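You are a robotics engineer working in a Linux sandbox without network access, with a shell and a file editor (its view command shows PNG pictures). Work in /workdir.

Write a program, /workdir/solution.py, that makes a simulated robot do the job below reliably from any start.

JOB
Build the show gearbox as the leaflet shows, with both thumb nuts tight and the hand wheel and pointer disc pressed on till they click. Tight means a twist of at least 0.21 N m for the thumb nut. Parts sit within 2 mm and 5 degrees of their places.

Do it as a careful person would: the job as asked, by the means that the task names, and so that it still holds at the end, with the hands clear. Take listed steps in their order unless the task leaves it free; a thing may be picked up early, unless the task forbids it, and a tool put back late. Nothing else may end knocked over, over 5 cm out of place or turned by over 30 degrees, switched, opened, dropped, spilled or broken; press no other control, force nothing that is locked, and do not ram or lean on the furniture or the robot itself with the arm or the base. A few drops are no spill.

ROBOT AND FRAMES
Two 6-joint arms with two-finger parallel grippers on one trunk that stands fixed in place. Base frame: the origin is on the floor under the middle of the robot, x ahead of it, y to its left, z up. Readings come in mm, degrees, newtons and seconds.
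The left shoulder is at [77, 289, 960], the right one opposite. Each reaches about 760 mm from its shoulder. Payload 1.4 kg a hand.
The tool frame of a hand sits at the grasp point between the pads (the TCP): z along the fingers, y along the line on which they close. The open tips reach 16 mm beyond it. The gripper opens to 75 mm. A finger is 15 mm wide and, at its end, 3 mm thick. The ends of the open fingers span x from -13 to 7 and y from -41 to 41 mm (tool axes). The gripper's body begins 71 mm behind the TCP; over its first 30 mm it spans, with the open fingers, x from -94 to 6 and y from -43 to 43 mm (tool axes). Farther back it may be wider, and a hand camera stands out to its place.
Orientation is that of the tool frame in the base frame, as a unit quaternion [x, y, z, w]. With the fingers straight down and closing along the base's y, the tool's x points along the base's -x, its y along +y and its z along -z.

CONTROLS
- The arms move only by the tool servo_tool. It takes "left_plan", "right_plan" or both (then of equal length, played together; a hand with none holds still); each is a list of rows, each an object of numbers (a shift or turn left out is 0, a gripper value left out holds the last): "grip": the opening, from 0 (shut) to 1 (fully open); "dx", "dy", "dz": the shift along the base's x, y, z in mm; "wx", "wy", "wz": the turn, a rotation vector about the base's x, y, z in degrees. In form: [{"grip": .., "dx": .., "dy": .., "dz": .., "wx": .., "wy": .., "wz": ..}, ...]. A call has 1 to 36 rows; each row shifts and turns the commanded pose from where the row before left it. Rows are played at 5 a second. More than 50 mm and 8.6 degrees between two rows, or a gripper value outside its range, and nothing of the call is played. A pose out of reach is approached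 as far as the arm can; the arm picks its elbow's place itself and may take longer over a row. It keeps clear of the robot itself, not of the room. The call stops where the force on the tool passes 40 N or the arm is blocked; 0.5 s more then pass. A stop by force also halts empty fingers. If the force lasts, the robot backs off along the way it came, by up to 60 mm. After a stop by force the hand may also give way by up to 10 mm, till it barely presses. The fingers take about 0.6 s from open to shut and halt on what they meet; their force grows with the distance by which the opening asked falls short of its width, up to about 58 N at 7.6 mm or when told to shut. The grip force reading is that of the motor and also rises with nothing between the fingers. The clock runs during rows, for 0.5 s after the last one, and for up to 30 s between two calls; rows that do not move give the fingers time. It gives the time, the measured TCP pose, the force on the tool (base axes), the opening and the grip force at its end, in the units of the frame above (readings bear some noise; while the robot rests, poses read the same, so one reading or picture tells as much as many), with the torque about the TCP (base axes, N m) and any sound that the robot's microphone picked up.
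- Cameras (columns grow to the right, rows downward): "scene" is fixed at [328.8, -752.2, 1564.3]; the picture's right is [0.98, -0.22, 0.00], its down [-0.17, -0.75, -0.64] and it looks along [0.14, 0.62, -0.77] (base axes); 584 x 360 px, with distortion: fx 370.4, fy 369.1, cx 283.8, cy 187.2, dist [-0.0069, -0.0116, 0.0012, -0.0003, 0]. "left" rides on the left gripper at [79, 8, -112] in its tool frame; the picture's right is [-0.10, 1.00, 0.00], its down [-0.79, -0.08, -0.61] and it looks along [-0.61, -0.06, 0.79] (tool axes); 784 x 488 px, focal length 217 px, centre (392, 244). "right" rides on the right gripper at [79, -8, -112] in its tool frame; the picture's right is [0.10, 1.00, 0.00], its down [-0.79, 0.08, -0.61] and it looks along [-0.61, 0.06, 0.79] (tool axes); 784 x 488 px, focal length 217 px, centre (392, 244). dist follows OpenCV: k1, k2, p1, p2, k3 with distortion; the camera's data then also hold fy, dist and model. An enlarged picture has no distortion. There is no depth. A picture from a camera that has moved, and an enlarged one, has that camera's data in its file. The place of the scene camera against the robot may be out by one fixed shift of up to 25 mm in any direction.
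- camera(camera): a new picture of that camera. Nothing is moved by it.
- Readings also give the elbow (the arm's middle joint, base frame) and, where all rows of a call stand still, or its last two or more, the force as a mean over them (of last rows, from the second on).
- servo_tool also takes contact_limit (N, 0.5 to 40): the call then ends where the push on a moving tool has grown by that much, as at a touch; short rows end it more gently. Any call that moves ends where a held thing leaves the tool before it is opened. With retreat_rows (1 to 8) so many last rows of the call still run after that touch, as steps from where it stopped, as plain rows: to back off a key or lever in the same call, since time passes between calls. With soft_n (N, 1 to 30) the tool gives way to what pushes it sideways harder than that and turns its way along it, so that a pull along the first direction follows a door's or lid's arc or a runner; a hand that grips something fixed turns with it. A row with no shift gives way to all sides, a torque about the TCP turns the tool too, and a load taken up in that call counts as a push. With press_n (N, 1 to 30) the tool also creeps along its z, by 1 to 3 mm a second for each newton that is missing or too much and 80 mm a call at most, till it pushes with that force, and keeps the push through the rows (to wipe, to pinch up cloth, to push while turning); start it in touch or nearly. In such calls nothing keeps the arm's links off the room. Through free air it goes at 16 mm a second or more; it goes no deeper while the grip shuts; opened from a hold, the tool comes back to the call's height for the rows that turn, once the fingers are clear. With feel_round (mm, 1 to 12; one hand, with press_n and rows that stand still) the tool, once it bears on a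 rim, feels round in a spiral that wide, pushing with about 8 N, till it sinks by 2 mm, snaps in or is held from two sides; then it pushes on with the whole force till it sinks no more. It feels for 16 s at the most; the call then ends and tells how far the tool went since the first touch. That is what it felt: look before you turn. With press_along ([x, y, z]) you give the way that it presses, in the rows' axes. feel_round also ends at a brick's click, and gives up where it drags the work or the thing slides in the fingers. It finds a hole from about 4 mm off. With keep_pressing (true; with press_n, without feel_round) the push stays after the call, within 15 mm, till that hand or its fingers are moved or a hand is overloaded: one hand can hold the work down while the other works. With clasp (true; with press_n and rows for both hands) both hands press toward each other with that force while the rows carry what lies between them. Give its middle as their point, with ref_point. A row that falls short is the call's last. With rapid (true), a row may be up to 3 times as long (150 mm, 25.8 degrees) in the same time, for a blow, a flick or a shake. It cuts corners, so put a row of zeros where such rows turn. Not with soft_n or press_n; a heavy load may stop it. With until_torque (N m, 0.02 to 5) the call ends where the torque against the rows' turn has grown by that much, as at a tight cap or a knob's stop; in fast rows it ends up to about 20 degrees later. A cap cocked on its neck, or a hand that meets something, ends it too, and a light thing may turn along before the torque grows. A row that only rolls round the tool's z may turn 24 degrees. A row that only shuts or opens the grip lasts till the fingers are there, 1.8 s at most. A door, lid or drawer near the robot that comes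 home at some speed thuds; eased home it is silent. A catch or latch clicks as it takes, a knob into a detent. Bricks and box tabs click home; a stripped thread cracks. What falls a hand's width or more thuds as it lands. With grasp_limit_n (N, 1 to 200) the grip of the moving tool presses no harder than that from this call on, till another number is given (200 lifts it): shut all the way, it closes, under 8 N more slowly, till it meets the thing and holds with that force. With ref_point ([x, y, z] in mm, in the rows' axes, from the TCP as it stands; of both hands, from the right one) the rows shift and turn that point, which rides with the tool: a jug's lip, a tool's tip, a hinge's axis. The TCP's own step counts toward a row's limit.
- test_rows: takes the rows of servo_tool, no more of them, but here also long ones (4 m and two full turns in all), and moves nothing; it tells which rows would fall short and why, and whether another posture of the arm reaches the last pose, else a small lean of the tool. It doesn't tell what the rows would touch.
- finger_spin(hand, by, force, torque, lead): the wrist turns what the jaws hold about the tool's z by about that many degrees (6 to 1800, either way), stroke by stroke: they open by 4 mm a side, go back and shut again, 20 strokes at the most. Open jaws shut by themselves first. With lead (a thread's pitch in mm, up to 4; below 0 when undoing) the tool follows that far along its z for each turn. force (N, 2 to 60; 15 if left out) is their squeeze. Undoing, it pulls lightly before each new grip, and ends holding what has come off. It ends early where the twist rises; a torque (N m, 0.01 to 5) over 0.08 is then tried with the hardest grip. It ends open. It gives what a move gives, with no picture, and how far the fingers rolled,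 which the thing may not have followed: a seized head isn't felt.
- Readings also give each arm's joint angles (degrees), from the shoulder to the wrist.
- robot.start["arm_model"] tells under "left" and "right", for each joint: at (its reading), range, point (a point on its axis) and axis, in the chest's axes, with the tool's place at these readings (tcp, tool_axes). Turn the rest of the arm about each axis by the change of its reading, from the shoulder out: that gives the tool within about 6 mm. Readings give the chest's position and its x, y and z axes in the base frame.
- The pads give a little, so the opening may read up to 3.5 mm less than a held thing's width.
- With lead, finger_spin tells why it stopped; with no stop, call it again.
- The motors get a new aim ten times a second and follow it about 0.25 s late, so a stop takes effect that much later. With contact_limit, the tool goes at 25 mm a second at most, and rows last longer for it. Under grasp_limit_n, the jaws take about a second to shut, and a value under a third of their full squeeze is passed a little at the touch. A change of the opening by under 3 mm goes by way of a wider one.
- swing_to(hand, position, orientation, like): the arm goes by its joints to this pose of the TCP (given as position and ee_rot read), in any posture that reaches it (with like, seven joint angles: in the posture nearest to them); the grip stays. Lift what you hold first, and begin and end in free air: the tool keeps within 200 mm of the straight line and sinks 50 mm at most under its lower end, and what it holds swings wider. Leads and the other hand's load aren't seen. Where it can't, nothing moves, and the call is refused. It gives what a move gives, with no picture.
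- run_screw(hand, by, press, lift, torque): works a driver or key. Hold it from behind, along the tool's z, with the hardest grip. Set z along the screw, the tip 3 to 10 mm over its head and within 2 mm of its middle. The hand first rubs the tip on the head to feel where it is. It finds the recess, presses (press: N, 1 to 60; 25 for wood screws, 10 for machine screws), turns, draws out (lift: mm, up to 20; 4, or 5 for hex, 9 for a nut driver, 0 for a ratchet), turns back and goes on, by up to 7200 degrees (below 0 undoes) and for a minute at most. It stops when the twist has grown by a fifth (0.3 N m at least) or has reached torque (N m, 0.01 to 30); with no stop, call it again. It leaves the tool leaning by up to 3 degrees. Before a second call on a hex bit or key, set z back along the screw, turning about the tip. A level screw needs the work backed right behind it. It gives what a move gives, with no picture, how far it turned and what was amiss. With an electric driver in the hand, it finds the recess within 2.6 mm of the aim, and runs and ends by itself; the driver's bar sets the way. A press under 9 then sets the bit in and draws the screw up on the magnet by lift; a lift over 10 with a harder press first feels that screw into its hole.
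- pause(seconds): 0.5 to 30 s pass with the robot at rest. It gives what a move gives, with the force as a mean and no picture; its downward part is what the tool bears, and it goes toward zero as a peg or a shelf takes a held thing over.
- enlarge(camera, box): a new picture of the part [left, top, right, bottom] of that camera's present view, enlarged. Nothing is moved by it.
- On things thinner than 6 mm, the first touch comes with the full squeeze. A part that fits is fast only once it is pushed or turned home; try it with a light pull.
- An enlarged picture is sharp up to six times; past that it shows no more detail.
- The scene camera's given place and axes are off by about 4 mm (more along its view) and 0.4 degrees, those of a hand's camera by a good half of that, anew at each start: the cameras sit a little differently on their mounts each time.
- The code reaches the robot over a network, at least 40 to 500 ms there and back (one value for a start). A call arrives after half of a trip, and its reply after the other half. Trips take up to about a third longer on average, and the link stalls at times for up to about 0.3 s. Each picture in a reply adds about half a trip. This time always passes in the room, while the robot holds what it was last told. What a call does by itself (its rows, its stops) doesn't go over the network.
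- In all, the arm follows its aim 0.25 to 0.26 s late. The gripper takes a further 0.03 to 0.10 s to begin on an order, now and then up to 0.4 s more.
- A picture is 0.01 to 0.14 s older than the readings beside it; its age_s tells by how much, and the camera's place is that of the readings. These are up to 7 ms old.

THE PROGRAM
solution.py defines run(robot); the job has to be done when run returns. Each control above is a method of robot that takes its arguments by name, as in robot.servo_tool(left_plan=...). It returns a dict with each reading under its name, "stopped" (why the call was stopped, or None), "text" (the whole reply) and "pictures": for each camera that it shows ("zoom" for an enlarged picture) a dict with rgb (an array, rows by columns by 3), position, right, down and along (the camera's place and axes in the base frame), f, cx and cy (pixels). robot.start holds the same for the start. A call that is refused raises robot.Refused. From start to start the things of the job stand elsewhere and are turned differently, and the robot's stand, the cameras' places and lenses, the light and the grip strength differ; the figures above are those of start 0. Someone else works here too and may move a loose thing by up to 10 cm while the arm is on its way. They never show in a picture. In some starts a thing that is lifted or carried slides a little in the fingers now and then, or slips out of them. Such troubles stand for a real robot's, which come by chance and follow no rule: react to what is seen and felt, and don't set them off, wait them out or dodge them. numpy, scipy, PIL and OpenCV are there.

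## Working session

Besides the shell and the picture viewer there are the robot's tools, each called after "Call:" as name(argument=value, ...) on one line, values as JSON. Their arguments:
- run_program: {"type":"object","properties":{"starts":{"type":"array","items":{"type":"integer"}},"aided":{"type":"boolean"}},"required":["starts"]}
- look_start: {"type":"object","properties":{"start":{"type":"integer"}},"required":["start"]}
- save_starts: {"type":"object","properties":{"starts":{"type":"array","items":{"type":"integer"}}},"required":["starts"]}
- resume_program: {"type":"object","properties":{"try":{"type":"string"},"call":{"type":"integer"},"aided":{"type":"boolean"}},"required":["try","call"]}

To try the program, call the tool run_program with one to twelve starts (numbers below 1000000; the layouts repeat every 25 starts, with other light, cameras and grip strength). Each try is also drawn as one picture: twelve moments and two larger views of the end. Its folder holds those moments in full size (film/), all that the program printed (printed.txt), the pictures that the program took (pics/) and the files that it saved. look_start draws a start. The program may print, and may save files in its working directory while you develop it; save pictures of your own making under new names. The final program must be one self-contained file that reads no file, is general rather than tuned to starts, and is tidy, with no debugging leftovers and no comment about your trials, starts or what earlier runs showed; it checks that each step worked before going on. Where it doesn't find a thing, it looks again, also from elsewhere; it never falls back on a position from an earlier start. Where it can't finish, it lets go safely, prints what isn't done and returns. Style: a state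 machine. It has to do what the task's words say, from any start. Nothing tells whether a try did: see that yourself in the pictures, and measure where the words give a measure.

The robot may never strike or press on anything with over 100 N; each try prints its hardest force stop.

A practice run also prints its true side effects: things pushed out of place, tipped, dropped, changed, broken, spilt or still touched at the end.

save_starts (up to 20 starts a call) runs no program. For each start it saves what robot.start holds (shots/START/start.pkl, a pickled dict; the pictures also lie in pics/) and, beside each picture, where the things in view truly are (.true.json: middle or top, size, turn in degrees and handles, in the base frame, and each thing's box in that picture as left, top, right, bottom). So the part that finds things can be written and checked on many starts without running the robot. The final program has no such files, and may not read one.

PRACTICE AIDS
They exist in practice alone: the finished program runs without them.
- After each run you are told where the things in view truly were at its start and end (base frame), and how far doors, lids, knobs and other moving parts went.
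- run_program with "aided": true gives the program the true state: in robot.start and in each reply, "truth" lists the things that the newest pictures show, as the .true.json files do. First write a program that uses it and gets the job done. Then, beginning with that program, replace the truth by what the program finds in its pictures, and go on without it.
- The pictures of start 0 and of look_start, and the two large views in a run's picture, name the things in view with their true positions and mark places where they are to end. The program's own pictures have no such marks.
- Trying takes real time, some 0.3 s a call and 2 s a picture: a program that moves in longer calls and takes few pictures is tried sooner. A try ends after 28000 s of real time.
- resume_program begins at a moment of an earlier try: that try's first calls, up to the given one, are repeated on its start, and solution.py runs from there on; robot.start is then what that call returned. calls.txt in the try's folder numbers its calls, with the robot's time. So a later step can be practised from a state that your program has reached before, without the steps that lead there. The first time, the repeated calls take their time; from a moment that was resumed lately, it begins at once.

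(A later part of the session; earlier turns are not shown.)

Call:
run_program(starts=[0,1,2,3,4,5,7,9])

```text
start 0: the simulator could not run this start; take another

start 1: the simulator could not run this start; take another

start 2: the program ran to its end; ended at 1898 s after 1114 calls; force stops 0; side effects: none; picture: runs/018_start2/film.png
truly, at the start (base frame, mm): steel shaft middle [551.0, 242.0, 774.0], turned -94.0 degrees; steel shaft middle [548.0, 202.0, 774.0], turned -94.0 degrees; steel shaft middle [545.0, 162.0, 774.0], turned -94.0 degrees; steel shaft middle [542.0, 122.0, 774.0], turned -94.0 degrees; input pinion middle [479.0, 272.0, 772.0], turned -53.0 degrees; double gear middle [414.0, -501.0, 752.0], turned 120.0 degrees; double gear middle [382.0, 197.0, 752.0], turned 14.0 degrees; output gear middle [402.0, -280.0, 759.0], turned -143.0 degrees; short spacer middle [624.0, 266.0, 746.0], turned -75.0 degrees; short spacer middle [593.0, -106.0, 746.0], turned -24.0 degrees; long spacer middle [540.0, -114.0, 752.0], turned -80.0 degrees; bridge plate middle [315.0, -90.0, 755.0], turned -90.0 degrees; pillar middle [259.0, -86.0, 759.0], turned -123.0 degrees; flanged bush middle [460.0, -364.0, 747.0], turned -67.0 degrees; pillar middle [531.0, -437.0, 759.0], turned -145.0 degrees; flanged bush middle [380.0, -160.0, 747.0], turned 12.0 degrees
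truly, at the end (base frame, mm): steel shaft middle [455.0, -110.0, 774.0], turned -122.0 degrees; steel shaft middle [455.0, -70.0, 774.0], turned -123.0 degrees; input pinion middle [456.0, -30.0, 788.0], turned -95.0 degrees; double gear middle [455.0, -70.0, 768.0], turned -139.0 degrees; double gear middle [455.0, -109.0, 781.0], turned -13.0 degrees; output gear middle [455.0, -150.0, 800.0], turned -131.0 degrees; short spacer middle [455.0, -70.0, 787.0], turned -135.0 degrees; long spacer middle [455.0, -150.0, 768.0], turned -80.0 degrees; bridge plate middle [455.0, -90.0, 797.0], turned -90.0 degrees; pillar middle [455.0, -197.0, 775.0], turned -105.0 degrees; flanged bush middle [455.0, -150.0, 801.0], turned -81.0 degrees; pillar middle [456.0, 19.0, 775.0], turned -105.0 degrees; flanged bush middle [456.0, -30.0, 801.0], turned 25.0 degrees; thumb nut middle [456.0, 18.0, 807.0], turned 164.0 degrees; thumb nut middle [455.0, -198.0, 807.0], turned 85.0 degrees; hand wheel middle [456.0, -30.0, 830.0], turned 104.0 degrees
thumb nut: not where it was
hand wheel: not home yet
hand wheel: not home yet
hand wheel: not home yet
hand wheel: not home yet
hand wheel: not home yet
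hand wheel: not home yet
hand wheel: not home yet
hand wheel: not home yet
hand wheel: not home yet
Not done: press on the hand wheel, press on the pointer disc.
steps done 20 real 6429 cpu 179

start 3: the simulator could not run this start; take another

start 4: the simulator could not run this start; take another

start 5: the simulator could not run this start; take another

start 7: the simulator could not run this start; take another

start 9: the simulator could not run this start; take another
```

```bash
cd /workdir && ls -la runs/ | tail -20; ls runs/018_start2 | head -30; du -sh runs/018*; df -h /workdir /tmp; free -m; ps aux --sort=-rss | head -8; dmesg 2>/dev/null | tail -5; cat /sys/fs/cgroup/memory.events 2>/dev/null; cat /sys/fs/cgroup/memory.peak /sys/fs/cgroup/memory.max 2>/dev/null
```

```text
drwxr-xr-x  4 agent agent  4096 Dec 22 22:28 007_start7
drwxr-xr-x  4 agent agent  4096 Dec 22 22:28 007_start9
drwxr-xr-x  4 agent agent  4096 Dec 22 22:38 008_start2
drwxr-xr-x  4 agent agent  4096 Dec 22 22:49 009_start2
drwxr-xr-x  4 agent agent  4096 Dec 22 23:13 010_start2
drwxr-xr-x  4 agent agent  4096 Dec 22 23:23 011_start2
drwxr-xr-x  4 agent agent  4096 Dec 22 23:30 012_start2
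drwxr-xr-x  4 agent agent  4096 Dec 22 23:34 013_start2
drwxr-xr-x  4 agent agent  4096 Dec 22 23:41 014_start2
drwxr-xr-x  4 agent agent  4096 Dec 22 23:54 015_start2
drwxr-xr-x  4 agent agent  4096 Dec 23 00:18 016_start2
drwxr-xr-x  4 agent agent  4096 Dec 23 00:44 017_start2
drwxr-xr-x  4 agent agent  4096 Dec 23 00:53 018_start0
drwxr-xr-x  4 agent agent  4096 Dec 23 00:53 018_start1
drwxr-xr-x  4 agent agent 12288 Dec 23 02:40 018_start2
drwxr-xr-x  4 agent agent  4096 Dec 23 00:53 018_start3
drwxr-xr-x  4 agent agent  4096 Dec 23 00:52 018_start4
drwxr-xr-x  4 agent agent  4096 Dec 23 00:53 018_start5
drwxr-xr-x  4 agent agent  4096 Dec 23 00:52 018_start7
drwxr-xr-x  4 agent agent  4096 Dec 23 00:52 018_start9
calls.txt
ck0.pkl
ck1.pkl
ck10.pkl
ck11.pkl
ck12.pkl
ck13.pkl
ck14.pkl
ck15.pkl
ck16.pkl
ck17.pkl
ck18.pkl
ck19.pkl
ck2.pkl
ck20.pkl
ck3.pkl
ck4.pkl
ck5.pkl
ck6.pkl
ck7.pkl
ck8.pkl
ck9.pkl
film
film.png
notes.txt
pics
printed.txt
sk0062_hover.jpg
sk0062_hover.pkl
sk0072_hand.jpg
19M	runs/018_start0
19M	runs/018_start1
228M	runs/018_start2
20M	runs/018_start3
18M	runs/018_start4
17M	runs/018_start5
17M	runs/018_start7
20M	runs/018_start9
Filesystem      Size  Used Avail Use% Mounted on
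/dev/vda        252G  3.0G   79G   4% /
/dev/vda        252G  3.0G   79G   4% /
               total        used        free      shared  buff/cache   available
Mem:            3984         361        3570          13         273        3623
Swap:              0           0           0
USER       PID %CPU %MEM    VSZ   RSS TTY      STAT START   TIME COMMAND
root         1  0.3  0.3  66500 14108 ?        S<Ll Dec22   0:55 /process_api --firecracker-init --addr 0.0.0.0:2024 --max-ws-buffer-size 32768 --block-local-connections --log-vsock-port 5002 --control-vsock-port 5001 --listen-vsock-port 2024 --tcp-readiness-only --auth-required
agent    24222  0.0  0.1   7112  4164 ?        R    02:40   0:00 ps aux --sort=-rss
agent      444  0.0  0.0   6216  3456 ?        Ss   Dec22   0:00 bash /dev/fd/3
agent    24211  0.0  0.0   6216  3448 ?        S    02:40   0:00 bash /dev/fd/3
agent    24223  0.0  0.0   7696  3168 ?        S    02:40   0:00 head -8
agent    24212  0.0  0.0   5956  3152 ?        S    02:40   0:00 bash /dev/fd/3
```

View /workdir/runs/018_start2/film.png

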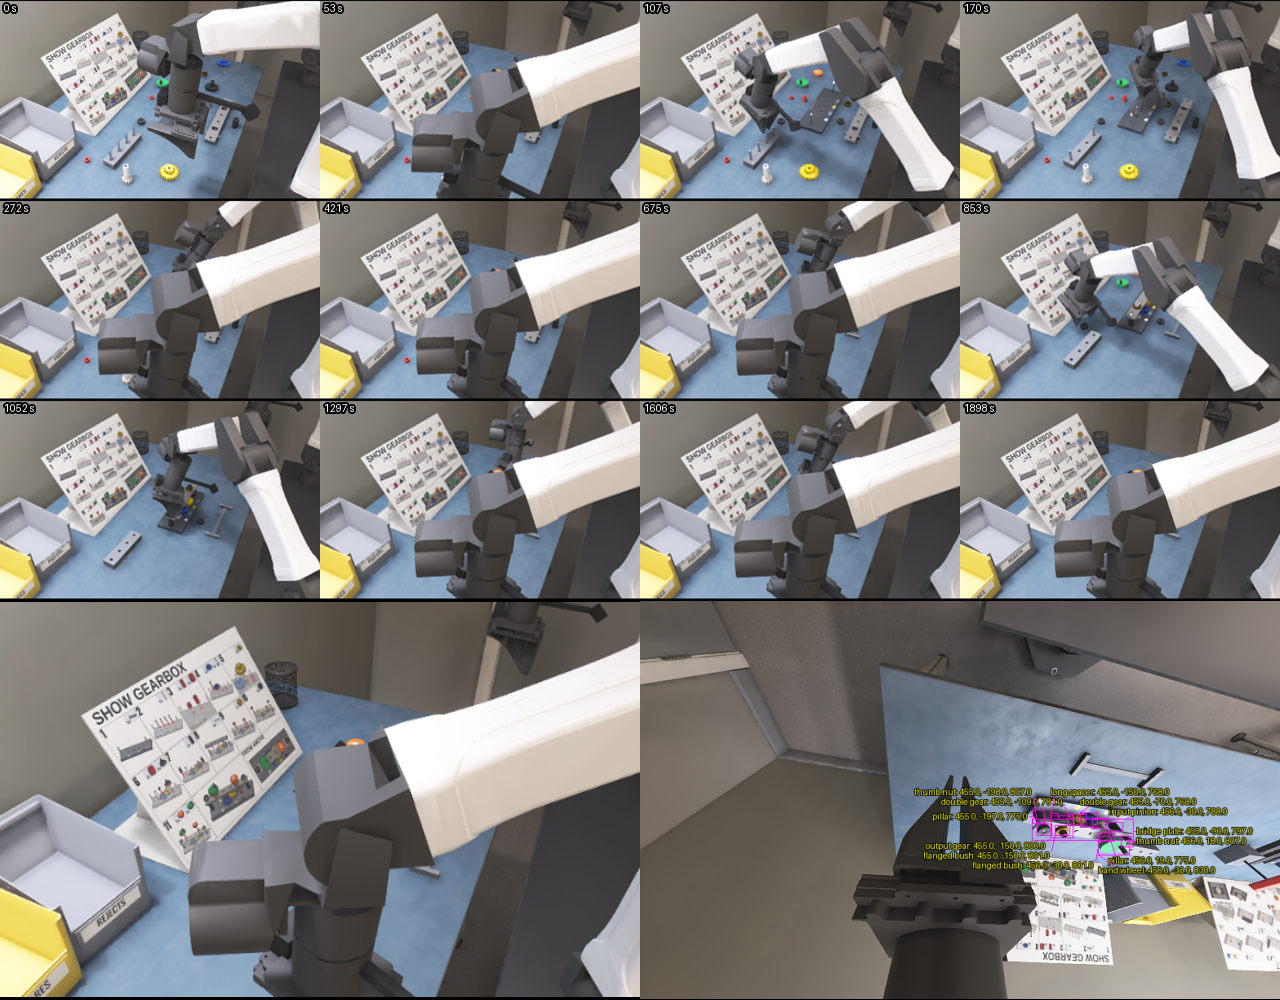

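```bash
cd /workdir && for s in 0 1 3 4 5 7 9; do echo "== $s"; ls -la --time-style=full-iso runs/018_start$s | tail -n +4; ls runs/018_start$s/pics | wc -l; tail -2 runs/018_start$s/calls.txt 2>/dev/null| cut -c1-200; cat runs/018_start$s/notes.txt | tail -3; cat runs/018_start$s/printed.txt 2>/dev/null| tail; done; grep "=== step" runs/018_start2/notes.txt | tr '\n' ';'; cat tools/n.sh
```

```text
== 0
drwxr-xr-x  2 agent agent  4096 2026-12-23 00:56:02.169344653 +0000 .link
-rw-r--r--  1 agent agent   681 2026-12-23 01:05:30.901368641 +0000 notes.txt
drwxr-xr-x  2 agent agent  4096 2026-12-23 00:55:56.105429809 +0000 pics
-rw-r--r--  1 agent agent     0 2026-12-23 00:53:08.728369482 +0000 printed.txt
-rw-r--r--  1 agent agent 93454 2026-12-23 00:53:08.192859959 +0000 solution.py
70
[60 742s]   candidate base [ 444.91 -144.19  777.56] 0.51 1.11
[60 742s]   candidate long spacer [596.61 -15.2  740.13] 0.48 0.98
[60 742s]   candidate long spacer [691.73 108.32 739.97] 0.12 0.95
== 1
drwxr-xr-x  2 agent agent  4096 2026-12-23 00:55:59.845344555 +0000 .link
-rw-r--r--  1 agent agent   691 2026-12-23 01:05:37.945368939 +0000 notes.txt
drwxr-xr-x  2 agent agent  4096 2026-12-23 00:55:54.353793656 +0000 pics
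-rw-r--r--  1 agent agent     0 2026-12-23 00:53:08.898360643 +0000 printed.txt
-rw-r--r--  1 agent agent 93454 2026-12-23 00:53:08.348629920 +0000 solution.py
70
[60 748s]   candidate base [ 451.38 -192.54  772.3 ] 0.84 1.11
[60 748s]   candidate short spacer [ 245.14 -233.69  754.93] 0.12 0.92
[60 748s]   candidate long spacer [278.52 -36.13 741.5 ] 0.16 0.89
== 3
drwxr-xr-x  2 agent agent  4096 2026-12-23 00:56:10.681345012 +0000 .link
-rw-r--r--  1 agent agent   679 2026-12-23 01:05:47.857369357 +0000 notes.txt
drwxr-xr-x  2 agent agent  4096 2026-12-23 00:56:04.619362569 +0000 pics
-rw-r--r--  1 agent agent     0 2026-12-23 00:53:10.781337424 +0000 printed.txt
-rw-r--r--  1 agent agent 93454 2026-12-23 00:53:10.252047222 +0000 solution.py
70
[60 756s]   candidate long spacer [364.77 219.94 742.38] 0.17 1.08
[60 756s]   candidate long spacer [482.68 198.69 740.85] 0.33 1.02
[60 756s]   candidate base [445.22 -47.99 776.79] 0.55 0.99
== 4
drwxr-xr-x  2 agent agent  4096 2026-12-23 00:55:30.073680310 +0000 .link
-rw-r--r--  1 agent agent   966 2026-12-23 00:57:11.153347563 +0000 notes.txt
drwxr-xr-x  2 agent agent  4096 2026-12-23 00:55:24.372747542 +0000 pics
-rw-r--r--  1 agent agent     0 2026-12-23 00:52:18.477335218 +0000 printed.txt
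-rw-r--r--  1 agent agent 93454 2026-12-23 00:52:17.941195906 +0000 solution.py
70
[60 292s]   candidate holder with the shafts [614.97  56.58 770.67] 0.51 1.21
[60 292s]   candidate base [ 442.48 -140.34  776.45] 0.09 1.1
[60 292s]   candidate holder with the shafts [311.1  548.01 769.2 ] 0.92 0.9
== 5
drwxr-xr-x  2 agent agent  4096 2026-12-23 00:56:11.077345029 +0000 .link
-rw-r--r--  1 agent agent   907 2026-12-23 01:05:50.009369447 +0000 notes.txt
drwxr-xr-x  2 agent agent  4096 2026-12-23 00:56:05.206573019 +0000 pics
-rw-r--r--  1 agent agent     0 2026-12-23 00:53:14.194201991 +0000 printed.txt
-rw-r--r--  1 agent agent 93454 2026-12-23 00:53:13.660082709 +0000 solution.py
70
[60 755s]   candidate bridge plate [ 275.96 -211.06  755.5 ] 0.79 1.21
[60 755s]   candidate base [ 408.37 -189.17  776.5 ] 0.25 1.13
[60 755s]   candidate holder with the shafts [278.11 500.98 768.97] 1.38 0.92
== 7
drwxr-xr-x  2 agent agent  4096 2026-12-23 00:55:15.720353943 +0000 .link
-rw-r--r--  1 agent agent  3307 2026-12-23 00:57:13.313347654 +0000 notes.txt
drwxr-xr-x  2 agent agent  4096 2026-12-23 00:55:09.893709216 +0000 pics
-rw-r--r--  1 agent agent     0 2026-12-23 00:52:18.381335214 +0000 printed.txt
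-rw-r--r--  1 agent agent 93454 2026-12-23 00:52:17.811882364 +0000 solution.py
70
[60 278s] errors [ 0.65  1.02  0.05 -0.73  1.11 -0.57  0.04  0.01  0.27  0.47 -4.97 -0.81 -1.88 -0.09 -1.73 -0.   -0.15 -0.02 -0.24] [ 2.9 -0.8 -3.3] [-0.54  0.52  0.03  1.88 -0.38  1.82  0.03  0.01  0.32  0.48  1.16 -0.12 -2.89 -0.07 -1.02 -0.   -0.21  0.06 -0.02] [ 2.4 -0.5 -2.7]
[60 287s] stock shaft holder 0.87; bridge plate 0.81; base 0.79; hand wheel 0.93; bush 0.94; bush 0.89; yellow double gear 0.88; thumb nut 0.90; input pinion 0.87; thumb nut 0.94; pillar 0.94; pointer disc 0.89; output gear 0.86; pillar 0.93; long spacer 0.87; short spacer 0.82; short spacer 0.84; blue double gear 0.84; bridge rest 0.76;
[60 294s] found shaft holder [525. 227. 751.] 1.22; bridge plate [357. -14. 755.] 1.19; hand wheel [ 483. -397.  760.] 1.31; bush [ 249. -155.  747.] 1.28; bush [ 310. -430.  747.] 1.27; yellow double gear [373. 280. 752.] 1.25; thumb nut [610. 299. 747.] 1.25; input pinion [342. 194. 772.] 1.23; thumb nut [538.  92. 747.] 1.23; pillar [ 404. -317.  759.] 1.23; pointer disc [ 485. -256.  750.] 1.23; output gear [ 297. -315.  759.] 1.22; pillar [ 563. -261.  759.] 1.21; long spacer [410. 173. 753.] 1.21; short spacer [418. 356. 746.] 1.18; short spacer [423. 111. 746.] 1.17; blue double gear [ 345. -200.  752.] 1.16; bridge rest [357. -14. 746.] 0.00; shaft [518. 167. 774.] 0.00; shaft [523. 207. 774.] 0.00; shaft [527. 247. 774.] 0.00; shaft [532. 286. 774.] 0.00;
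== 9
drwxr-xr-x  2 agent agent  4096 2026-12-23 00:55:28.933797934 +0000 .link
-rw-r--r--  1 agent agent   551 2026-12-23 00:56:53.105346802 +0000 notes.txt
drwxr-xr-x  2 agent agent  4096 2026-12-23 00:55:23.083548580 +0000 pics
-rw-r--r--  1 agent agent     0 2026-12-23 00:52:20.437335301 +0000 printed.txt
-rw-r--r--  1 agent agent 93454 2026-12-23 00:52:19.905979751 +0000 solution.py
70
[60 272s]   candidate base [ 445.07 -192.44  772.95] 0.77 1.16
[60 272s]   candidate bush [ 634.42 -260.77  740.38] 0.28 1.13
[60 272s]   candidate short spacer [377.89 157.69 756.08] 0.45 1.11
[60 785s] === step 0;[86 847s] === step 1;[111 900s] === step 2;[136 956s] === step 3;[164 1018s] === step 4;[194 1091s] === step 5;[222 1158s] === step 6;[250 1239s] === step 7;[279 1333s] === step 8;[310 1460s] === step 9;[335 1559s] === step 10;[362 1667s] === step 11;[391 1760s] === step 12;[418 1848s] === step 13;[443 1926s] === step 14;[469 2027s] === step 15;[496 2144s] === step 16;[550 2306s] === step 16;[578 2397s] === step 17;[711 3478s] === step 18;[736 3577s] === step 19;[851 4699s] === step 20;[880 4890s] === step 20;[909 5118s] === step 20;[939 5317s] === step 20;[968 5506s] === step 20;[998 5719s] === step 20;[1026 5937s] === step 20;[1054 6130s] === step 20;[1084 6270s] === step 20;[1113 6426s] === step 20;#!/bin/bash
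# usage: n.sh run [grep -v patterns] : compact notes
r=$1; shift; grep -v -E -e '-- ' ${1:+-e "$1"} /workdir/runs/$r/notes.txt | sed 's/^\[\([0-9]*\) [0-9]*s\]/\1/; s/  */ /g; s/\[ /[/g; s/ \]/]/g' | cut -c1-220
```

```bash
cd /workdir && tools/n.sh 018_start2 'home|candidate|down|enter|register|stroke |carried' | cut -c1-170 | head -190
```

```text
60 errors [0.71 -0.34 -0.22 -3.83 -0.49 4.66 0.04 0.01 0.22 0.46 -2.69 1.03 -0.1 0.35 -0.29 -0. 0.18 -0.19 -0.14] [-0.3 -1. 2.2] [-0.66 0.31 0.13 -2.32 0.37 0.93 0.03 0.0
60 stock shaft holder 0.84; bridge plate 0.77; base 0.72; hand wheel 0.92; thumb nut 0.93; pillar 0.91; bush 0.86; thumb nut 0.92; bush 0.86; long spacer 0.86; output gea
60 found shaft holder [560. 173. 750.] 1.21; bridge plate [325. -97. 755.] 1.14; hand wheel [604. -218. 760.] 1.28; thumb nut [382. -59. 748.] 1.22; pillar [537. -447. 75
60 === step 0
60 plan shaft [558.3 152.65 774.] left [-15. 20.] [-40.66 19.81] 2.63 
62 hover [0.31 -0.1 0.08 0.04 0.3 0.05] 0.94
67 grasp 6.8 53.3 [-2.19 0.8 0.3] [-0.32 -0.11 -0.43 0.13 -0.01 0.11]
72 in hand [0.32 -0.32 0.38 -0.07 -0.14 -0.19] 0.98 slid [0.34 -0.35 0.36 -0.07 -0.14 -0.53] 0.98
80 lowered -0.82
86 verify [0.08 -0.07 -0.09 0.08 -0.05 -2.24] 0.94
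86 === step 1
86 plan shaft [561.81 192.5 774.] left [-15. 28.] [-40.6 28.13] 3.31 
88 hover [0. 0.52 -0.09 -0.07 -0.12 -0.05] 0.98
93 grasp 6.8 53.0 [0.52 -0.58 0.56] [0.37 -1.26 -0.14 -0.06 0.12 0.13]
98 in hand [0.21 -0.02 0.01 0.41 0.11 0.13] 0.96 slid [0.28 -0.08 -0.06 0.47 0.16 0.34] 0.96
105 lowered -1.03
111 verify [0.15 0.02 -0.1 0.05 0.06 1.74] 0.97
111 === step 2
111 plan shaft [565.33 232.34 774.] left [-15. 28.] [-40.54 28.08] 3.75 
113 hover [-0.23 -0.17 -0.07 -0.08 -0.03 -0.04] 0.97
118 grasp 6.8 52.7 [1.81 0.02 1.14] [0.46 0.66 0.02 -0.4 0.16 -0.28]
123 in hand [0.21 0.16 -0.04 0.45 -0.04 0.73] 0.96 slid [0.25 0.13 -0.08 0.52 -0.02 1.47] 0.95
130 lowered 0.02
136 verify [0.08 0.03 -0. 0. 0.06 1.61] 0.94
136 === step 3
136 plan shaft [554.78 112.81 774.] left [-15. 35.] [-55.66 35.05] 5.09 
138 hover [0.06 -0.21 -0.02 -0.1 0. 0.01] 0.93
145 grasp 6.6 52.6 [0.12 0.03 -0.24] [-0.26 -0.21 -0.09 0.18 -0.03 -0.06]
150 in hand [-0.08 -0.33 0.16 -0.05 0.37 0.39] 0.95 slid [-0.05 -0.38 0.14 -0.01 0.41 0.88] 0.95
158 lowered -0.52
164 verify [0.07 0.03 -0.04 -0.05 0.07 1.35] 0.94
164 === step 4
164 plan short spacer [603.46 -116.2 746.39] right [45. 28.] [30.03 27.98] 5.19 
167 hover [-0.15 0.06 -0. -0.03 0.02 0.16] 0.94
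175 grasp 14.3 52.6 [-3.16 -1.21 0.37] [-0.11 -0.24 0.64 0.23 -0.26 -0.06]
180 in hand [-0.14 -0.02 -0.01 -0.23 0.32 -0.06] 0.93 slid [-0.19 -0.05 -0. -0.42 0.57 -0.06] 0.93
188 lowered -0.05
194 verify [0.02 -0.03 0.34 -0.13 0.26 -0.73] 0.9
194 === step 5
194 plan long spacer [549.7 -123.38 752.72] right [15. 20.] [14.62 20.01] 3.77 
196 hover [-0.37 -0.4 -0.08 0.01 0.14 -0.75] 0.93
201 grasp 14.6 53.3 [-2.98 -0.8 0.1] [-0.81 -0.07 -0.39 0. -0.28 -0.13]
206 in hand [0.27 0.11 0.83 -0.01 0.4 0.02] 0.85 slid [0.25 0.11 0.84 -0.06 0.56 0.13] 0.85
216 lowered -0.03
222 verify [0.03 -0.1 0.48 -0.03 0.1 1.22] 0.92
222 === step 6
222 plan input pinion [493.32 263.8 772.12] left [0. 20.] [-42.72 19.98] 4.14 
225 hover [0.18 -0. 0.06 0.2 -0.12 -0.11] 0.93
230 grasp 15.0 52.8 [0.1 0.41 0.18] [-0.25 0.56 0.09 0.11 -0.05 -0.01]
235 in hand [0.34 -0.3 -0.07 -0.02 0.03 0.12] 0.8 slid [0.42 -0.38 -0.17 -0.01 0.04 0.14] 0.79
244 lowered -0.48
250 verify [-0.1 -0.26 0.07 -0.11 -0.11 -0.36] 0.92
250 === step 7
250 plan blue double gear [418.74 -509.99 752.25] right [-30. 20.] [78.58 19.97] 3.36 
253 hover [0.56 1.45 0.04 0.1 0.1 0.38] 0.79
258 grasp 30.3 52.3 [1.29 -1.09 0.94] [0.13 0.05 -0.52 -0.03 0.36 0.]
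263 in hand [0.06 0.09 0.94 -0.19 -0.11 0.01] 0.77 slid [0.03 -0.02 1.07 -0.17 -0.13 0.02] 0.77
273 lowered -0.12
279 verify [-0.22 0.12 0.31 -0.17 0.09 0.2] 0.78
279 === step 8
279 plan yellow double gear [395.68 189.95 752.47] left [-15. 28.] [-40.25 27.93] 4.54 
282 hover [0.05 -0.17 0. -0.05 0.03 0.02] 0.75
287 grasp 30.3 53.1 [-0.01 0.39 2.04] [0.55 0.44 -0.23 0.17 0.2 0.02]
292 in hand [-0.06 -0.03 -0.12 0.26 -0.1 0.2] 0.77 slid [-0.06 -0.04 -0.13 0.29 -0.1 0.21] 0.77
304 lowered -0.13
310 verify [0.11 -0.15 0.8 -0.18 -0.01 -0.23] 0.77
310 === step 9
310 plan short spacer [638.82 255.82 746.25] left [0. 28.] [-61.93 27.94] 5.42 
312 hover [0.75 -0.88 0.22 0.01 0.05 -0.18] 0.8
316 grasp 14.3 53.3 [-2.71 0.04 0.73] [0.84 -0.12 0.52 0.14 0.06 -0.01]
321 in hand [0.06 -0.07 -0.69 -0. 0.24 0.01] 0.71 slid [0.43 -1.06 -0.95 -6.74 -2.68 -0.09] 0.61
329 lowered 0.2
335 verify [-0.23 -0.27 0.84 0.23 0.22 0.05] 0.93
335 === step 10
335 plan output gear [409.31 -288.28 759.4] right [0. 12.] [12.34 12.16] 1.7 
338 hover [0.29 -0.01 0.03 -0.02 -0.06 0.04] 0.83
343 grasp 15.0 53.2 [-1.64 -0.48 1.12] [-0.25 0.1 -0.2 -0.36 -0.04 -0.2]
348 in hand [-0.25 0.08 0.32 0.25 -0.06 0.19] 0.77 slid [-0.41 0.04 0.5 0.26 -0.08 0.2] 0.77
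356 lowered -0.44
362 verify [-0.17 0.59 -0.19 -0.07 0.04 0.25] 0.77
362 === step 11
362 plan pillar [537.04 -447.24 758.89] right [-15. 20.] [25.87 19.95] 3.06 
364 hover [-0.41 0.26 -0.02 0.03 0.14 -0.06] 0.89
370 grasp 18.9 52.5 [0.01 -0.06 0.78] [0.39 -0.61 -0.97 0.02 0.24 0.06]
375 in hand [-0.62 -0.34 1.04 -0.28 0.17 0.29] 0.88 slid [-0.93 -0.5 1.34 -0.3 0.19 0.73] 0.88
385 lowered -0.13
391 verify [-0.09 0.11 0.24 -0.09 0.17 0.6] 0.96
391 === step 12
391 plan pillar [268.81 -92.14 759.1] right [60. 20.] [76.98 19.95] 3.84 
393 hover [0.05 0.06 0.04 -0.11 0.13 -0.67] 0.97
398 grasp 18.4 52.9 [-0.11 0.16 0.01] [-0.19 -0.21 -0.05 0.06 -0.1 -0.01]
403 in hand [0.03 0.22 0.49 -0.07 -0.06 -0.12] 0.9 slid [0.07 0.4 0.32 -0.17 -0.04 0.3] 0.93
412 lowered -0.4
418 verify [-0.04 -0.02 0.51 0.13 0. 0.96] 0.94
418 === step 13
418 plan bridge plate [324.75 -96.62 755.49] right [89.33 12.] [89.19 11.86] 4.21 
420 hover [0.68 -0.59 0.08 -0.07 0.01 -0.07] 0.86
425 grasp 35.4 52.3 [0.61 0.63 1.26] [0.05 0.24 -0. -0.16 -0. 0.02]
430 in hand [-0.02 0.42 -0.17 -0.01 0.39 -0.04] 0.84 slid [-0.03 0.46 -0.2 -0.01 0.42 -0.04] 0.83
437 lowered -0.06
443 verify [-0.15 -0.04 0.29 -0.04 -0.09 -0.05] 0.85
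443 === step 14
443 plan bush [389.06 -167.57 746.54] right [15. 20.] [29.63 19.95] 2.65 
445 hover [0.05 -0.07 0.01 -0.05 -0.01 -0.14] 0.91
449 grasp 26.7 52.4 [0.39 0.53 0.16] [-0.09 -0.39 -0.27 0.32 0.05 -0.1]
454 in hand [0.12 0.08 0.51 -0.36 -0.1 -0.03] 0.9 slid [0.06 0.03 0.59 -0.42 -0.12 0.03] 0.9
463 lowered -0.7
469 verify [0.22 -0.24 0.3 -0.02 0.19 -0.33] 0.81
469 === step 15
469 plan bush [466.82 -373.66 746.65] right [-15. 12.] [-29.37 12.07] 3.03 
471 hover [0.05 0.01 0.02 -0.01 0.06 0.06] 0.91
477 grasp 26.5 53.2 [-0.01 0.08 -0.09] [0.23 -0.37 -0.04 0.02 -0. 0.1]
482 in hand [-0.26 0.18 0.55 -0.08 -0.19 -0.02] 0.89 slid [-0.79 0.46 1.19 -0.08 -0.2 -0.03] 0.89
490 lowered 0.18
496 verify [-0.09 0.04 0.54 0.18 0.05 -0.24] 0.88
496 === step 16
496 plan thumb nut [573.28 30.26 747.08] left [-30. 28.] [-28.53 27.84] 4.1 
499 hover [1.43 -1.76 0.55 -0.01 -0.01 0.04] 0.04
499 SETBACK thumb nut not where it was
550 stock shaft holder 0.95; base 0.70; hand wheel 0.90; thumb nut 0.86; pointer disc 0.89; bridge rest 0.80;
550 found shaft holder [560. 173. 750.] 1.21; hand wheel [604. -218. 760.] 1.28; thumb nut [382. -59. 748.] 1.22; pointer disc [576. -325. 749.] 1.12; bridge rest [325. -
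550 === step 16
550 plan thumb nut [613.52 78.77 746.56] left [-15. 28.] [-30.4 27.33] 4.93 
552 hover [2.51 -1.73 0.66 -0.07 0.13 -0.03] 0.66
559 grasp 26.2 53.6 [-0.2 -0.26 0.05] [0.78 -0.27 0.65 -0.01 0.19 0.13]
564 in hand [0.83 -0.35 0.18 0.29 0.03 0.04] 0.67 slid [1.11 -0.52 -0.01 0.34 0.02 0.09] 0.68
572 lowered -0.45
578 verify [0.05 0.1 0.51 -0.21 -0.12 -0.73] 0.79
578 === step 17
578 strokes left 17 [28.45 20.] 7.81
697 ! servo_tool STOP stopped in row 3 (left hand): the torque grew by the amount asked; the commanded pose is now the measured one
698 twist 0.11 0.42 -1.56 13.52
699 twist 0.19 0.42 -2.32 11.28
700 twist 0.31 0.42 -2.85 8.81
701 twist 0.31 0.42 -2.9 5.85
702 twist 0.36 0.42 -3.09 3.04
703 twist 0.34 0.42 -3.28 0.23
704 twist 0.48 0.42 -3.58 -2.48
705 twist 0.43 0.42 -3.61 -2.95
711 verify [-0.04 0.03 0.49 0.15 0. 0.16] 0.79
711 === step 18
711 plan thumb nut [382.33 -59.41 747.6] right [30. 12.] [11.86 11.82] 2.32 
714 hover [-0.26 0. -0.01 -0. 0.05 0.04] 0.69
719 grasp 26.4 52.6 [-0.8 -1.03 0.58] [-0.5 -0.22 -0.42 -0.02 -0.04 -0.04]
724 in hand [0.95 0.3 0.74 -0.08 -0.74 -0.02] 0.82 slid [1.23 0.33 0.56 -0.21 -1.07 -0.15] 0.82
730 lowered 0.32
736 verify [0.06 -0.04 0.42 -0.06 0.05 0.93] 0.77
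736 === step 19
736 strokes right 17 [76.97 12.] 7.72
835 ! servo_tool STOP stopped in row 3 (right hand): the torque grew by the amount asked; the commanded pose is now the measured one
836 twist 0.14 0.4 -1.74 70.89
837 twist 0.16 0.4 -1.77 67.92
838 twist 0.23 0.4 -2.47 65.62
839 twist 0.24 0.4 -2.61 62.76
840 twist 0.3 0.4 -2.61 59.76
841 twist 0.37 0.4 -2.96 57.1
842 twist 0.4 0.4 -3.17 54.31
843 twist 0.36 0.4 -3.31 53.96
844 twist 0.42 0.4 -3.84 51.49
845 twist 0.45 0.4 -3.45 50.6
851 verify [0.1 -0.01 0.18 0.11 0.27 1.28] 0.79
851 === step 20
851 plan hand wheel [603.82 -218.33 759.74] right [15. 20.] [26.49 19.51] 2.76 
853 hover [0.33 -0.29 0.01 0.19 0.16 1.58] 0.87
858 grasp 50.5 53.1 [-4.19 -0.55 1.09] [0.13 -0.87 -0.6 0.4 0.01 0.24]
863 in hand [-0.52 0.08 0.99 0.89 0.81 0.04] 0.89 slid [-0.75 -0.02 1.17 0.93 0.86 0.1] 0.89
867 ! servo_tool heard: snap
867 press 10 [1.12 1.05 -1.31] [-0.1 -0.17 8.8] 0.21
868 press 16 [1.62 1. -2.28] [-2.13 -1.43 15.63] 0.89
869 press 22 [1.84 1.25 -2.55] [-4.8 -3.3 21.72] 1.0
870 press 30 [1.73 1.08 -5.44] [-7.87 -5.39 28.59] 1.04
880 verify [0.13 -0.3 -0.25 0.05 0.18 -0.66] 0.8
880 === step 20
880 plan hand wheel [465.15 -38.03 830.02] right [30. 20.] [31.09 20.11] 2.27 
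882 hover [0.8 -1.3 -0.05 0.09 -0.13 0.91] 0.83
887 grasp 50.5 52.6 [0.82 0.09 0.37] [0.28 -0.21 -0.2 0.06 0.1 -0.06]
892 in hand [-0.04 0.12 -0.01 0.18 0.21 -0.59] 0.87 slid [-0.04 0.14 -0.02 0.19 0.22 -0.6] 0.87
897 press 10 [0.44 0.73 -0.97] [-0.27 -0.35 8.5] 0.8
898 press 16 [0.96 1.49 -2.02] [-2.29 -1.86 15.6] 1.0
899 press 22 [1.7 1.19 -2.44] [-4.38 -3.31 21.61] 1.33
900 press 30 [2.09 0.94 -4.22] [-7.94 -5.67 28.67] 1.37
909 verify [0.13 -0.25 -0.21 0.05 0.14 -0.45] 0.78
909 === step 20
909 plan hand wheel [464.91 -37.79 830.06] right [30. 20.] [31.11 20.07] 2.27 
911 hover [0.76 -1.47 -0.08 0.05 -0.08 0.78] 0.84
916 grasp 50.7 53.4 [-0.19 0.15 0.93] [-0.14 -0.02 -0.41 0.25 -0.21 -0.18]
921 in hand [0.56 0.37 0.52 -0.04 -0.19 -0.36] 0.88 slid [0.68 0.45 0.44 -0.03 -0.2 -0.4] 0.88
926 press 10 [0.45 0.63 -1.08] [-0.2 -0.35 9.22] 0.4
927 press 16 [0.95 1.16 -1.97] [-2.77 -1.66 15.49] 0.94
928 press 22 [1.41 1.41 -2.69] [-5.31 -3.74 21.51] 1.21
```

```bash
cd /workdir && cat src/55_find.py; cat tools/dev.py; cat /tmp/a.py
```

```text
# ---------------------------------------------------------------- finding things


def calibrate_mount(arm, whole_views, views):
    """Finds where the camera sits from enlarged pictures of the open fingertips."""
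    misses = [difference(view.read_mount, arm.read_mount) for view in whole_views]
    arm.read_mount = nudged(arm.read_mount, np.mean(misses, 0))
    fingers = Shape(finger(-1, views[0].opening / 2, 2) + finger(1, views[0].opening / 2, 2), spacing=0.5)
    fingers.sharp[:] = False
    for view in views:
        view.frame = arm.read_mount
    fit = search(fingers, [np.eye(4)], views, box_grid(1.5, 12, 12), blur=0.8)
    fit = search(fingers, [fit.frame], views, box_grid(0.5, 2.5, 5), blur=0.3)
    fit = search(fingers, [fit.frame], views, box_grid(0.2, 0.8, 1.6), blur=0.15)
    arm.mount_shift = -fit.frame[:3, 3]


BENCH_TINT = np.array([0.59, 0.69, 0.80])
# Ranges of hue, saturation and brightness, in pictures balanced so that the bench has its usual tint.
COLOURS = {
    "red": ((-25, 10), (0.4, 1), (0.2, 9)),
    "orange": ((12, 32), (0.4, 1), (0.3, 9)),
    "brass": ((30, 54), (0.35, 1), (0.12, 9)),
    "yellow": ((38, 68), (0.35, 1), (0.25, 9)),
    "green": ((105, 165), (0.35, 1), (0.15, 9)),
    "blue": ((200, 235), (0.47, 1), (0.25, 9)),
    "grey": ((-25, 335), (0, 0.2), (0, 9)),
    "bench": ((198, 222), (0.2, 0.44), (0.28, 9)),
}


def bench_colour(views):
    """The bench's colour as one camera sees it."""
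    spots = grid(([12, 0, 0], 16), ([0, 12, 0], 40)) + [430, 0, BENCH]
    seen = []
    for view in views:
        pixels, weight = sight(view, spots)
        seen.append(sample(view.rgb, pixels[weight > 0]))
    return np.median(np.concatenate(seen), 0)


def colour_mask(view, colour):
    if "hsv" not in view.cache:
        hsv = cv2.cvtColor(smoothed(view) * np.float32(BENCH_TINT / view.arm.bench_colour), cv2.COLOR_RGB2HSV)
        hsv[..., 0] = (hsv[..., 0] + 25) % 360 - 25
        view.cache["hsv"] = hsv
    low, high = np.array(COLOURS[colour], float).T
    return cv2.inRange(view.cache["hsv"], low, high)


def sight(view, points):
    """Pixels of room points in a whole picture, and how well it shows each: 0 if not at all."""
    if "hand" not in view.cache:
        view.cache["hand"] = hand_mask(view).astype(np.uint8)
    pixels, depth = view.project(points)
    distance = norm(points - view.eye)
    steepness = (view.eye[2] - points[..., 2]) / distance
    shown = view.shows(pixels, depth) & (sample(view.cache["hand"], pixels) == 0) & (steepness > 0.3)
    return pixels, shown * steepness * (200 / distance) ** 2


def views_of(views, point, count):
    """The whole pictures that show a point best."""
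    weights = np.array([sight(view, point[None])[1][0] for view in views])
    return [views[k] for k in np.argsort(-weights)[:count] if weights[k] > 0.06 * weights.max()]


class Mosaic:
    """The bench from above: at each spot, the share of the pictures that see a colour there."""

    STEP, CORNER, SIZE = 2.0, np.array([130.0, -760.0]), (340, 700)

    def __init__(self, views, height):
        self.views, self.shares = views, {}
        spots = self.CORNER + self.STEP * np.moveaxis(np.indices(self.SIZE), 0, -1)
        self.spots = np.dstack([spots, np.full(self.SIZE, BENCH + height)])
        self.sights = [[part.astype(np.float32) for part in sight(view, self.spots)] for view in views]
        self.weight = sum(weight for _, weight in self.sights)
        self.bare = np.minimum(3 * self.share("bench"), 1)

    def share(self, colour):
        if colour not in self.shares:
            votes = sum(weight * sample(colour_mask(view, colour), pixels)
                        for view, (pixels, weight) in zip(self.views, self.sights))
            self.shares[colour] = votes / (255 * self.weight + 1e-6)
        return self.shares[colour]

    def blobs(self, kind, rest):
        """Poses at which the outline of a part, resting like this, covers a patch of its colour."""
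        corners = apply(rest, kind.shape.corners)
        corners = corners[ConvexHull(corners[:, :2]).vertices]
        reach = norm(corners[:, :2])
        half = int(reach.max() / self.STEP) + 8
        is_round = np.ptp(corners[:, :2], axis=0).min() > 1.8 * reach.max()
        yaws = [0.0] if is_round else np.linspace(0, 180, int(0.7 * reach.max()) + 4, endpoint=False)
        best, best_yaw = np.zeros(self.SIZE, np.float32), np.zeros(self.SIZE)
        for yaw in yaws:
            inside = np.zeros((2 * half + 1,) * 2, np.uint8)
            cv2.fillConvexPoly(inside, np.int32((corners @ turn([0, 0, -yaw]))[:, 1::-1] / self.STEP + half + 0.5), 1)
            away = cv2.distanceTransform(1 - inside, cv2.DIST_L2, 3)
            around = (away > 2) & (away < 6)
            inside, around = (np.float32(area / area.sum()) for area in (inside, around))
            coloured = np.minimum(2 * cv2.filter2D(self.share(kind.colour), -1, inside), 1)
            score = coloured * cv2.filter2D(self.bare, -1, around - inside)
            best_yaw[score > best], best = yaw, np.maximum(best, score)
        best = cv2.GaussianBlur(best, (0, 0), 1)
        peaks = np.argwhere((best == ndimage.maximum_filter(best, 15)) & (best > 0.2))
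        peaks = sorted(map(tuple, peaks), key=lambda peak: -best[peak])
        return [(pose([*self.spots[peak][:2], BENCH], turn([0, 0, best_yaw[peak]])) @ rest, best[peak])
                for peak in peaks]


@dataclass(eq=False)
class Thing:
    kind: Kind
    frame: np.ndarray
    merit: float = 0.0
    placed: bool = False

    @property
    def middle(self):
        return apply(self.frame, self.kind.shape.middle)

    def box(self, margin):
        corners = self.kind.shape.corners
        return apply(self.frame, block(*zip(corners.min(0) - margin, corners.max(0) + margin)))


def in_the_way(things, hand=()):
    """For a view, the bodies that may hide something: its own hand, these things and another hand."""
    return lambda view: [*hand_bodies(view.tool, view.opening), *hand,
                         *((thing.kind.shape, thing.frame) for thing in things)]


def locate(kind, frame, views, across, height, others=()):
    """Fits a part that rests roughly at this pose, turned any way about the vertical."""
    hiding, middle = in_the_way(others), kind.shape.middle
    shifts, blur, fallen = box_grid(1.3, across, height), 0.9, 20 < lean_of(frame) < 160
    for step, count in ((15, 24),) if fallen else kind.spins or ((0, 1),):
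        frames = [turn_about(apply(frame, middle), step * k * UP) @ frame for k in range(count)]
        frame = search(kind.shape, frames, views, shifts, hiding, blur).frame
        fit = refine(kind.shape, frame, views, spread(2, max(height / 3, 0.4), 0.5, 3 + 5 * fallen), hiding,
                     pivot=middle, reaches=(2.5, 1.6, 1.0, 0.6, 0.4))
        frame, shifts, blur = fit.frame, np.zeros((1, 3)), 0.4
    return fit


def candidates(mosaic, kind, rest, count, known, height=1.3):
    """Things of one kind that the mosaic seems to show resting like this, where no known thing is."""
    blobs = [(frame, score) for frame, score in mosaic.blobs(kind, rest)
             if not any(overlap(Thing(kind, frame), other) for other in known)]
    for frame, score in blobs[:14]:
        views = views_of(mosaic.views, frame[:3, 3], 6 if kind.shape.radius < 50 else 12)
        fit = locate(kind, frame, views, 10, height, known)
        if fit.support > 0.45:
            yield Thing(kind, fit.frame, fit.support + 0.4 * score)
        count -= fit.support > 0.72
        if not count:
            return


def best_of(things, wanted):
    """The likeliest things of the wanted kinds that don't stand in each other."""
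    found, wanted = [], list(wanted)
    for thing in sorted(things, key=lambda thing: -thing.merit):
        note("  candidate", thing.kind.name, thing.middle, lean_of(thing.frame), thing.merit)  # dev
        if thing.kind in wanted and not any(overlap(thing, other) for other in found):
            wanted.remove(thing.kind)
            found.append(thing)
    return found


def find(mosaic, wanted, known, height=1.3):
    """Things of the wanted kinds that stand as they were laid out."""
    return best_of([thing for kind in dict.fromkeys(wanted) for thing in
                    candidates(mosaic, kind, pose(kind.raised * UP), wanted.count(kind), known, height)], wanted)


def find_strays(mosaic, wanted, known):
    """Things of the wanted kinds that rest on the bench in any way."""
    things = []
    for kind in dict.fromkeys(wanted):
        rests = [kind.resting(lean) for lean in (0,) + kind.leans] + [pose(kind.raised * UP)] * (kind is BRIDGE)
        things += [thing for rest in rests for thing in candidates(mosaic, kind, rest, wanted.count(kind), known)]
    return best_of(things, wanted)


def support_for(thing, views, things):
    """How well whole pictures bear out that a thing is where it is thought to be."""
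    hiding = in_the_way([other for other in things if other is not thing])
    return refine(thing.kind.shape, thing.frame, views_of(views, thing.middle, 8), spread(0.7, 0.4, 0.3, 2), hiding).support


def overlap(one, other):
    """Whether, seen from above, the middle of either thing lies on the other."""
    plumb = np.arange(-30, 31, 3)[:, None] * UP
    return any(a.kind.shape.distance(apply(inverse(a.frame), b.middle + plumb)).min() < 3
               for a, b in ((one, other), (other, one)))


def thing_equations(views, things, reach):
    """Normal equations for the views' poses from the outlines of things that stand on the bench."""
    matrix, pull, updates = np.zeros((6 * len(views),) * 2), np.zeros(6 * len(views)), []
    for thing in things:
        centre, hiding = thing.frame[:3, 3], in_the_way([other for other in things if other is not thing])
        own = np.linalg.inv(spread(10, 0.4, 0.25, 5))
        own_pull = own @ difference(thing.frame, standing(thing.frame, thing.kind.raised))
        mixed = np.zeros((len(pull), 6))
        for view in views_of(views, centre, 14):
            contour = Contour(view, thing.kind.shape, thing.frame, hiding(view), most=300)
            if len(contour.index) > 8:
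                block, drag = contour.equations(thing.frame, reach)
                carry = -np.block([[np.eye(3), -np.radians(skew(centre - view.eye))], [np.zeros((3, 3)), np.eye(3)]])
                part = slice(6 * views.index(view), 6 * views.index(view) + 6)
                own, own_pull, mixed[part] = own + block, own_pull - drag, carry.T @ block
                matrix[part, part] += carry.T @ block @ carry
                pull[part] -= carry.T @ drag
        matrix -= mixed @ np.linalg.solve(own, mixed.T)
        pull -= mixed @ np.linalg.solve(own, own_pull)
        updates.append((own, own_pull, mixed))

    def move_things(view_steps):
        for thing, (own, own_pull, mixed) in zip(things, updates):
            thing.frame = nudged(thing.frame, -np.linalg.solve(own, own_pull + view_steps @ mixed))

    return matrix, pull, move_things


def standing(frame, height=0.0):
    """The pose set upright, at this height above the bench."""
    return pose([*frame[:2, 3], BENCH + height], turn(turn_between(frame[:3, 2], UP)) @ frame[:3, :3])


def calibrate_by_things(arms, views, things, reaches):
    for reach in reaches:
        matrix, pull, move_things = thing_equations(views, things, reach)
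        move_things(adjust(arms, views, matrix, pull))
"""offline helpers: exec(open('/workdir/tools/dev.py').read())"""
import pickle, glob, os, sys, types, time, json
_src=''.join(open(f).read()+'\n\n' for f in sorted(glob.glob('/workdir/src/*.py')))
_src+=open('/workdir/tools/devrun.py').read()+'\nnote=print\n'
open('/tmp/all_src.py','w').write(_src)
exec(compile(_src,'/tmp/all_src.py','exec'))
np.set_printoptions(precision=2,suppress=True,linewidth=200)
def read_log(run,pics=True):
    out=[]; f=open(f'/workdir/runs/{run}/log.pkl','rb')
    while True:
        try: out.append(pickle.load(f))
        except Exception: break
    files=sorted([f for f in glob.glob(f'/workdir/runs/{run}/pics/*.png') if not os.path.basename(f).startswith('000_')],key=lambda f:int(os.path.basename(f).split('_')[0]))
    for n,k,r in out:
        for c,p in r.get('pictures',{}).items():
            if n=='start': p['rgb']=cv2.imdecode(np.frombuffer(p['rgb'],np.uint8),1)
            elif files:
                p['file']=files.pop(0)
                if pics: p['rgb']=cv2.imread(p['file'])[...,::-1]
    return out
def survey_views(run):
    log=read_log(run); robot=types.SimpleNamespace(start=log[0][2]); arms=[Arm(robot,s) for s in ('left','right')]; V=[]; truth={}
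    for n,k,r in log:
        for t in r.get('truth',[]): truth[(t['name'],tuple(t['centre']))]=t
        for a in arms:
            if 'left_position' in r: a.update(r)
            if a.side in r['pictures'] or (n=='enlarge' and k['camera']==a.side):
                v=View(r['pictures'].get(a.side) or r['pictures']['zoom']); v.arm,v.joints,v.play,v.opening=a,a.joints,a.play,a.opening; v.frame=a.camera_frame(v,a.errors); V.append(v)
    return arms,V,list(truth.values())
def show(rgb,name='a'): cv2.imwrite(f'/workdir/view/{name}.png',np.ascontiguousarray(np.asarray(rgb)[...,::-1]) if np.ndim(rgb)==3 else rgb)
def tile(ims,cols):
    h=max(i.shape[0] for i in ims); w=max(i.shape[1] for i in ims); rows=-(-len(ims)//cols); M=np.zeros((rows*h,cols*w,3),np.uint8)
    for k,i in enumerate(ims):
        i=i if i.ndim==3 else np.dstack([i]*3)
        M[k//cols*h:k//cols*h+i.shape[0],k%cols*w:k%cols*w+i.shape[1]]=i
    return M
def overlay(view,items,k=1,others=(),crop=None):
    I=cv2.resize(view.rgb,None,fx=k,fy=k,interpolation=cv2.INTER_CUBIC); allp=[]
    for n,(shape,frame) in enumerate(items):
        c=Contour(view,shape,frame,others,most=900); px=c.drawn(frame)[0]; allp.append(px)
        for p in px: cv2.circle(I,tuple(int(round(((a+.5)*k-.5)*16)) for a in p),12,[(255,0,255),(0,255,0),(255,255,0),(0,255,255)][n%4],-1,cv2.LINE_AA,4)
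    if crop is not None and len(allp[0]):
        p=allp[0]*k; lo=np.maximum(p.min(0)-crop,0).astype(int); hi=(p.max(0)+crop).astype(int); I=I[lo[1]:hi[1],lo[0]:hi[0]]
    return np.ascontiguousarray(I[::-1,::-1])
def fitbox(I,w,h):
    s=min(w/I.shape[1],h/I.shape[0]); return cv2.resize(I,None,fx=s,fy=s,interpolation=cv2.INTER_AREA)
KINDS={k.name:k for k in list(globals().values()) if isinstance(k,Kind)}
def load_det(s):
    arms,A,truth,T=pickle.load(open(f'/workdir/cache/det{s}.pkl','rb')); return arms,A,truth,[Thing(KINDS[n],f) for n,f in T]
exec(open('/workdir/tools/dev.py').read())
checkpoint=lambda b:None
import sys
for s in sys.argv[1:]:
    arms,A,truth,T=load_det(s)
    b=Builder(types.SimpleNamespace(start=pickle.load(open('/workdir/shots/0/start.pkl','rb')))); b.arms=arms; b.arm=arms[0]
    _n=note; note=lambda *a: None if 'candidate' in a[0] or a[0]=='errors' else _n(*a)
    t=time.time(); print(b.calibrate(A),len(b.things),time.time()-t); b.take_stock(A); print(b.missing(),time.time()-t)
    while b.steps:
        t=time.time(); st=b.choose()
        if st.__name__=='tighten':
            b.part=[x for x in b.things if x.kind is NUT and x.placed][-1]
            b.part=min((x for x in b.things if x.kind is NUT),key=lambda x:norm(x.middle-b.seat()[:3,3]))
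            a,p=Planner(b.arms,NUT,Terrain(b.others,b.clutter)).stroke(b.seat()); print('stroke',a.side,len(p),hand_angles(p[0]))
        else: b.part.frame=b.plan.target; b.part.placed=b.plan.to_seat
        if b.plan.to_seat: b.steps.pop(0)
        if time.time()-t>2: print('   t',time.time()-t)
    note=_n
```

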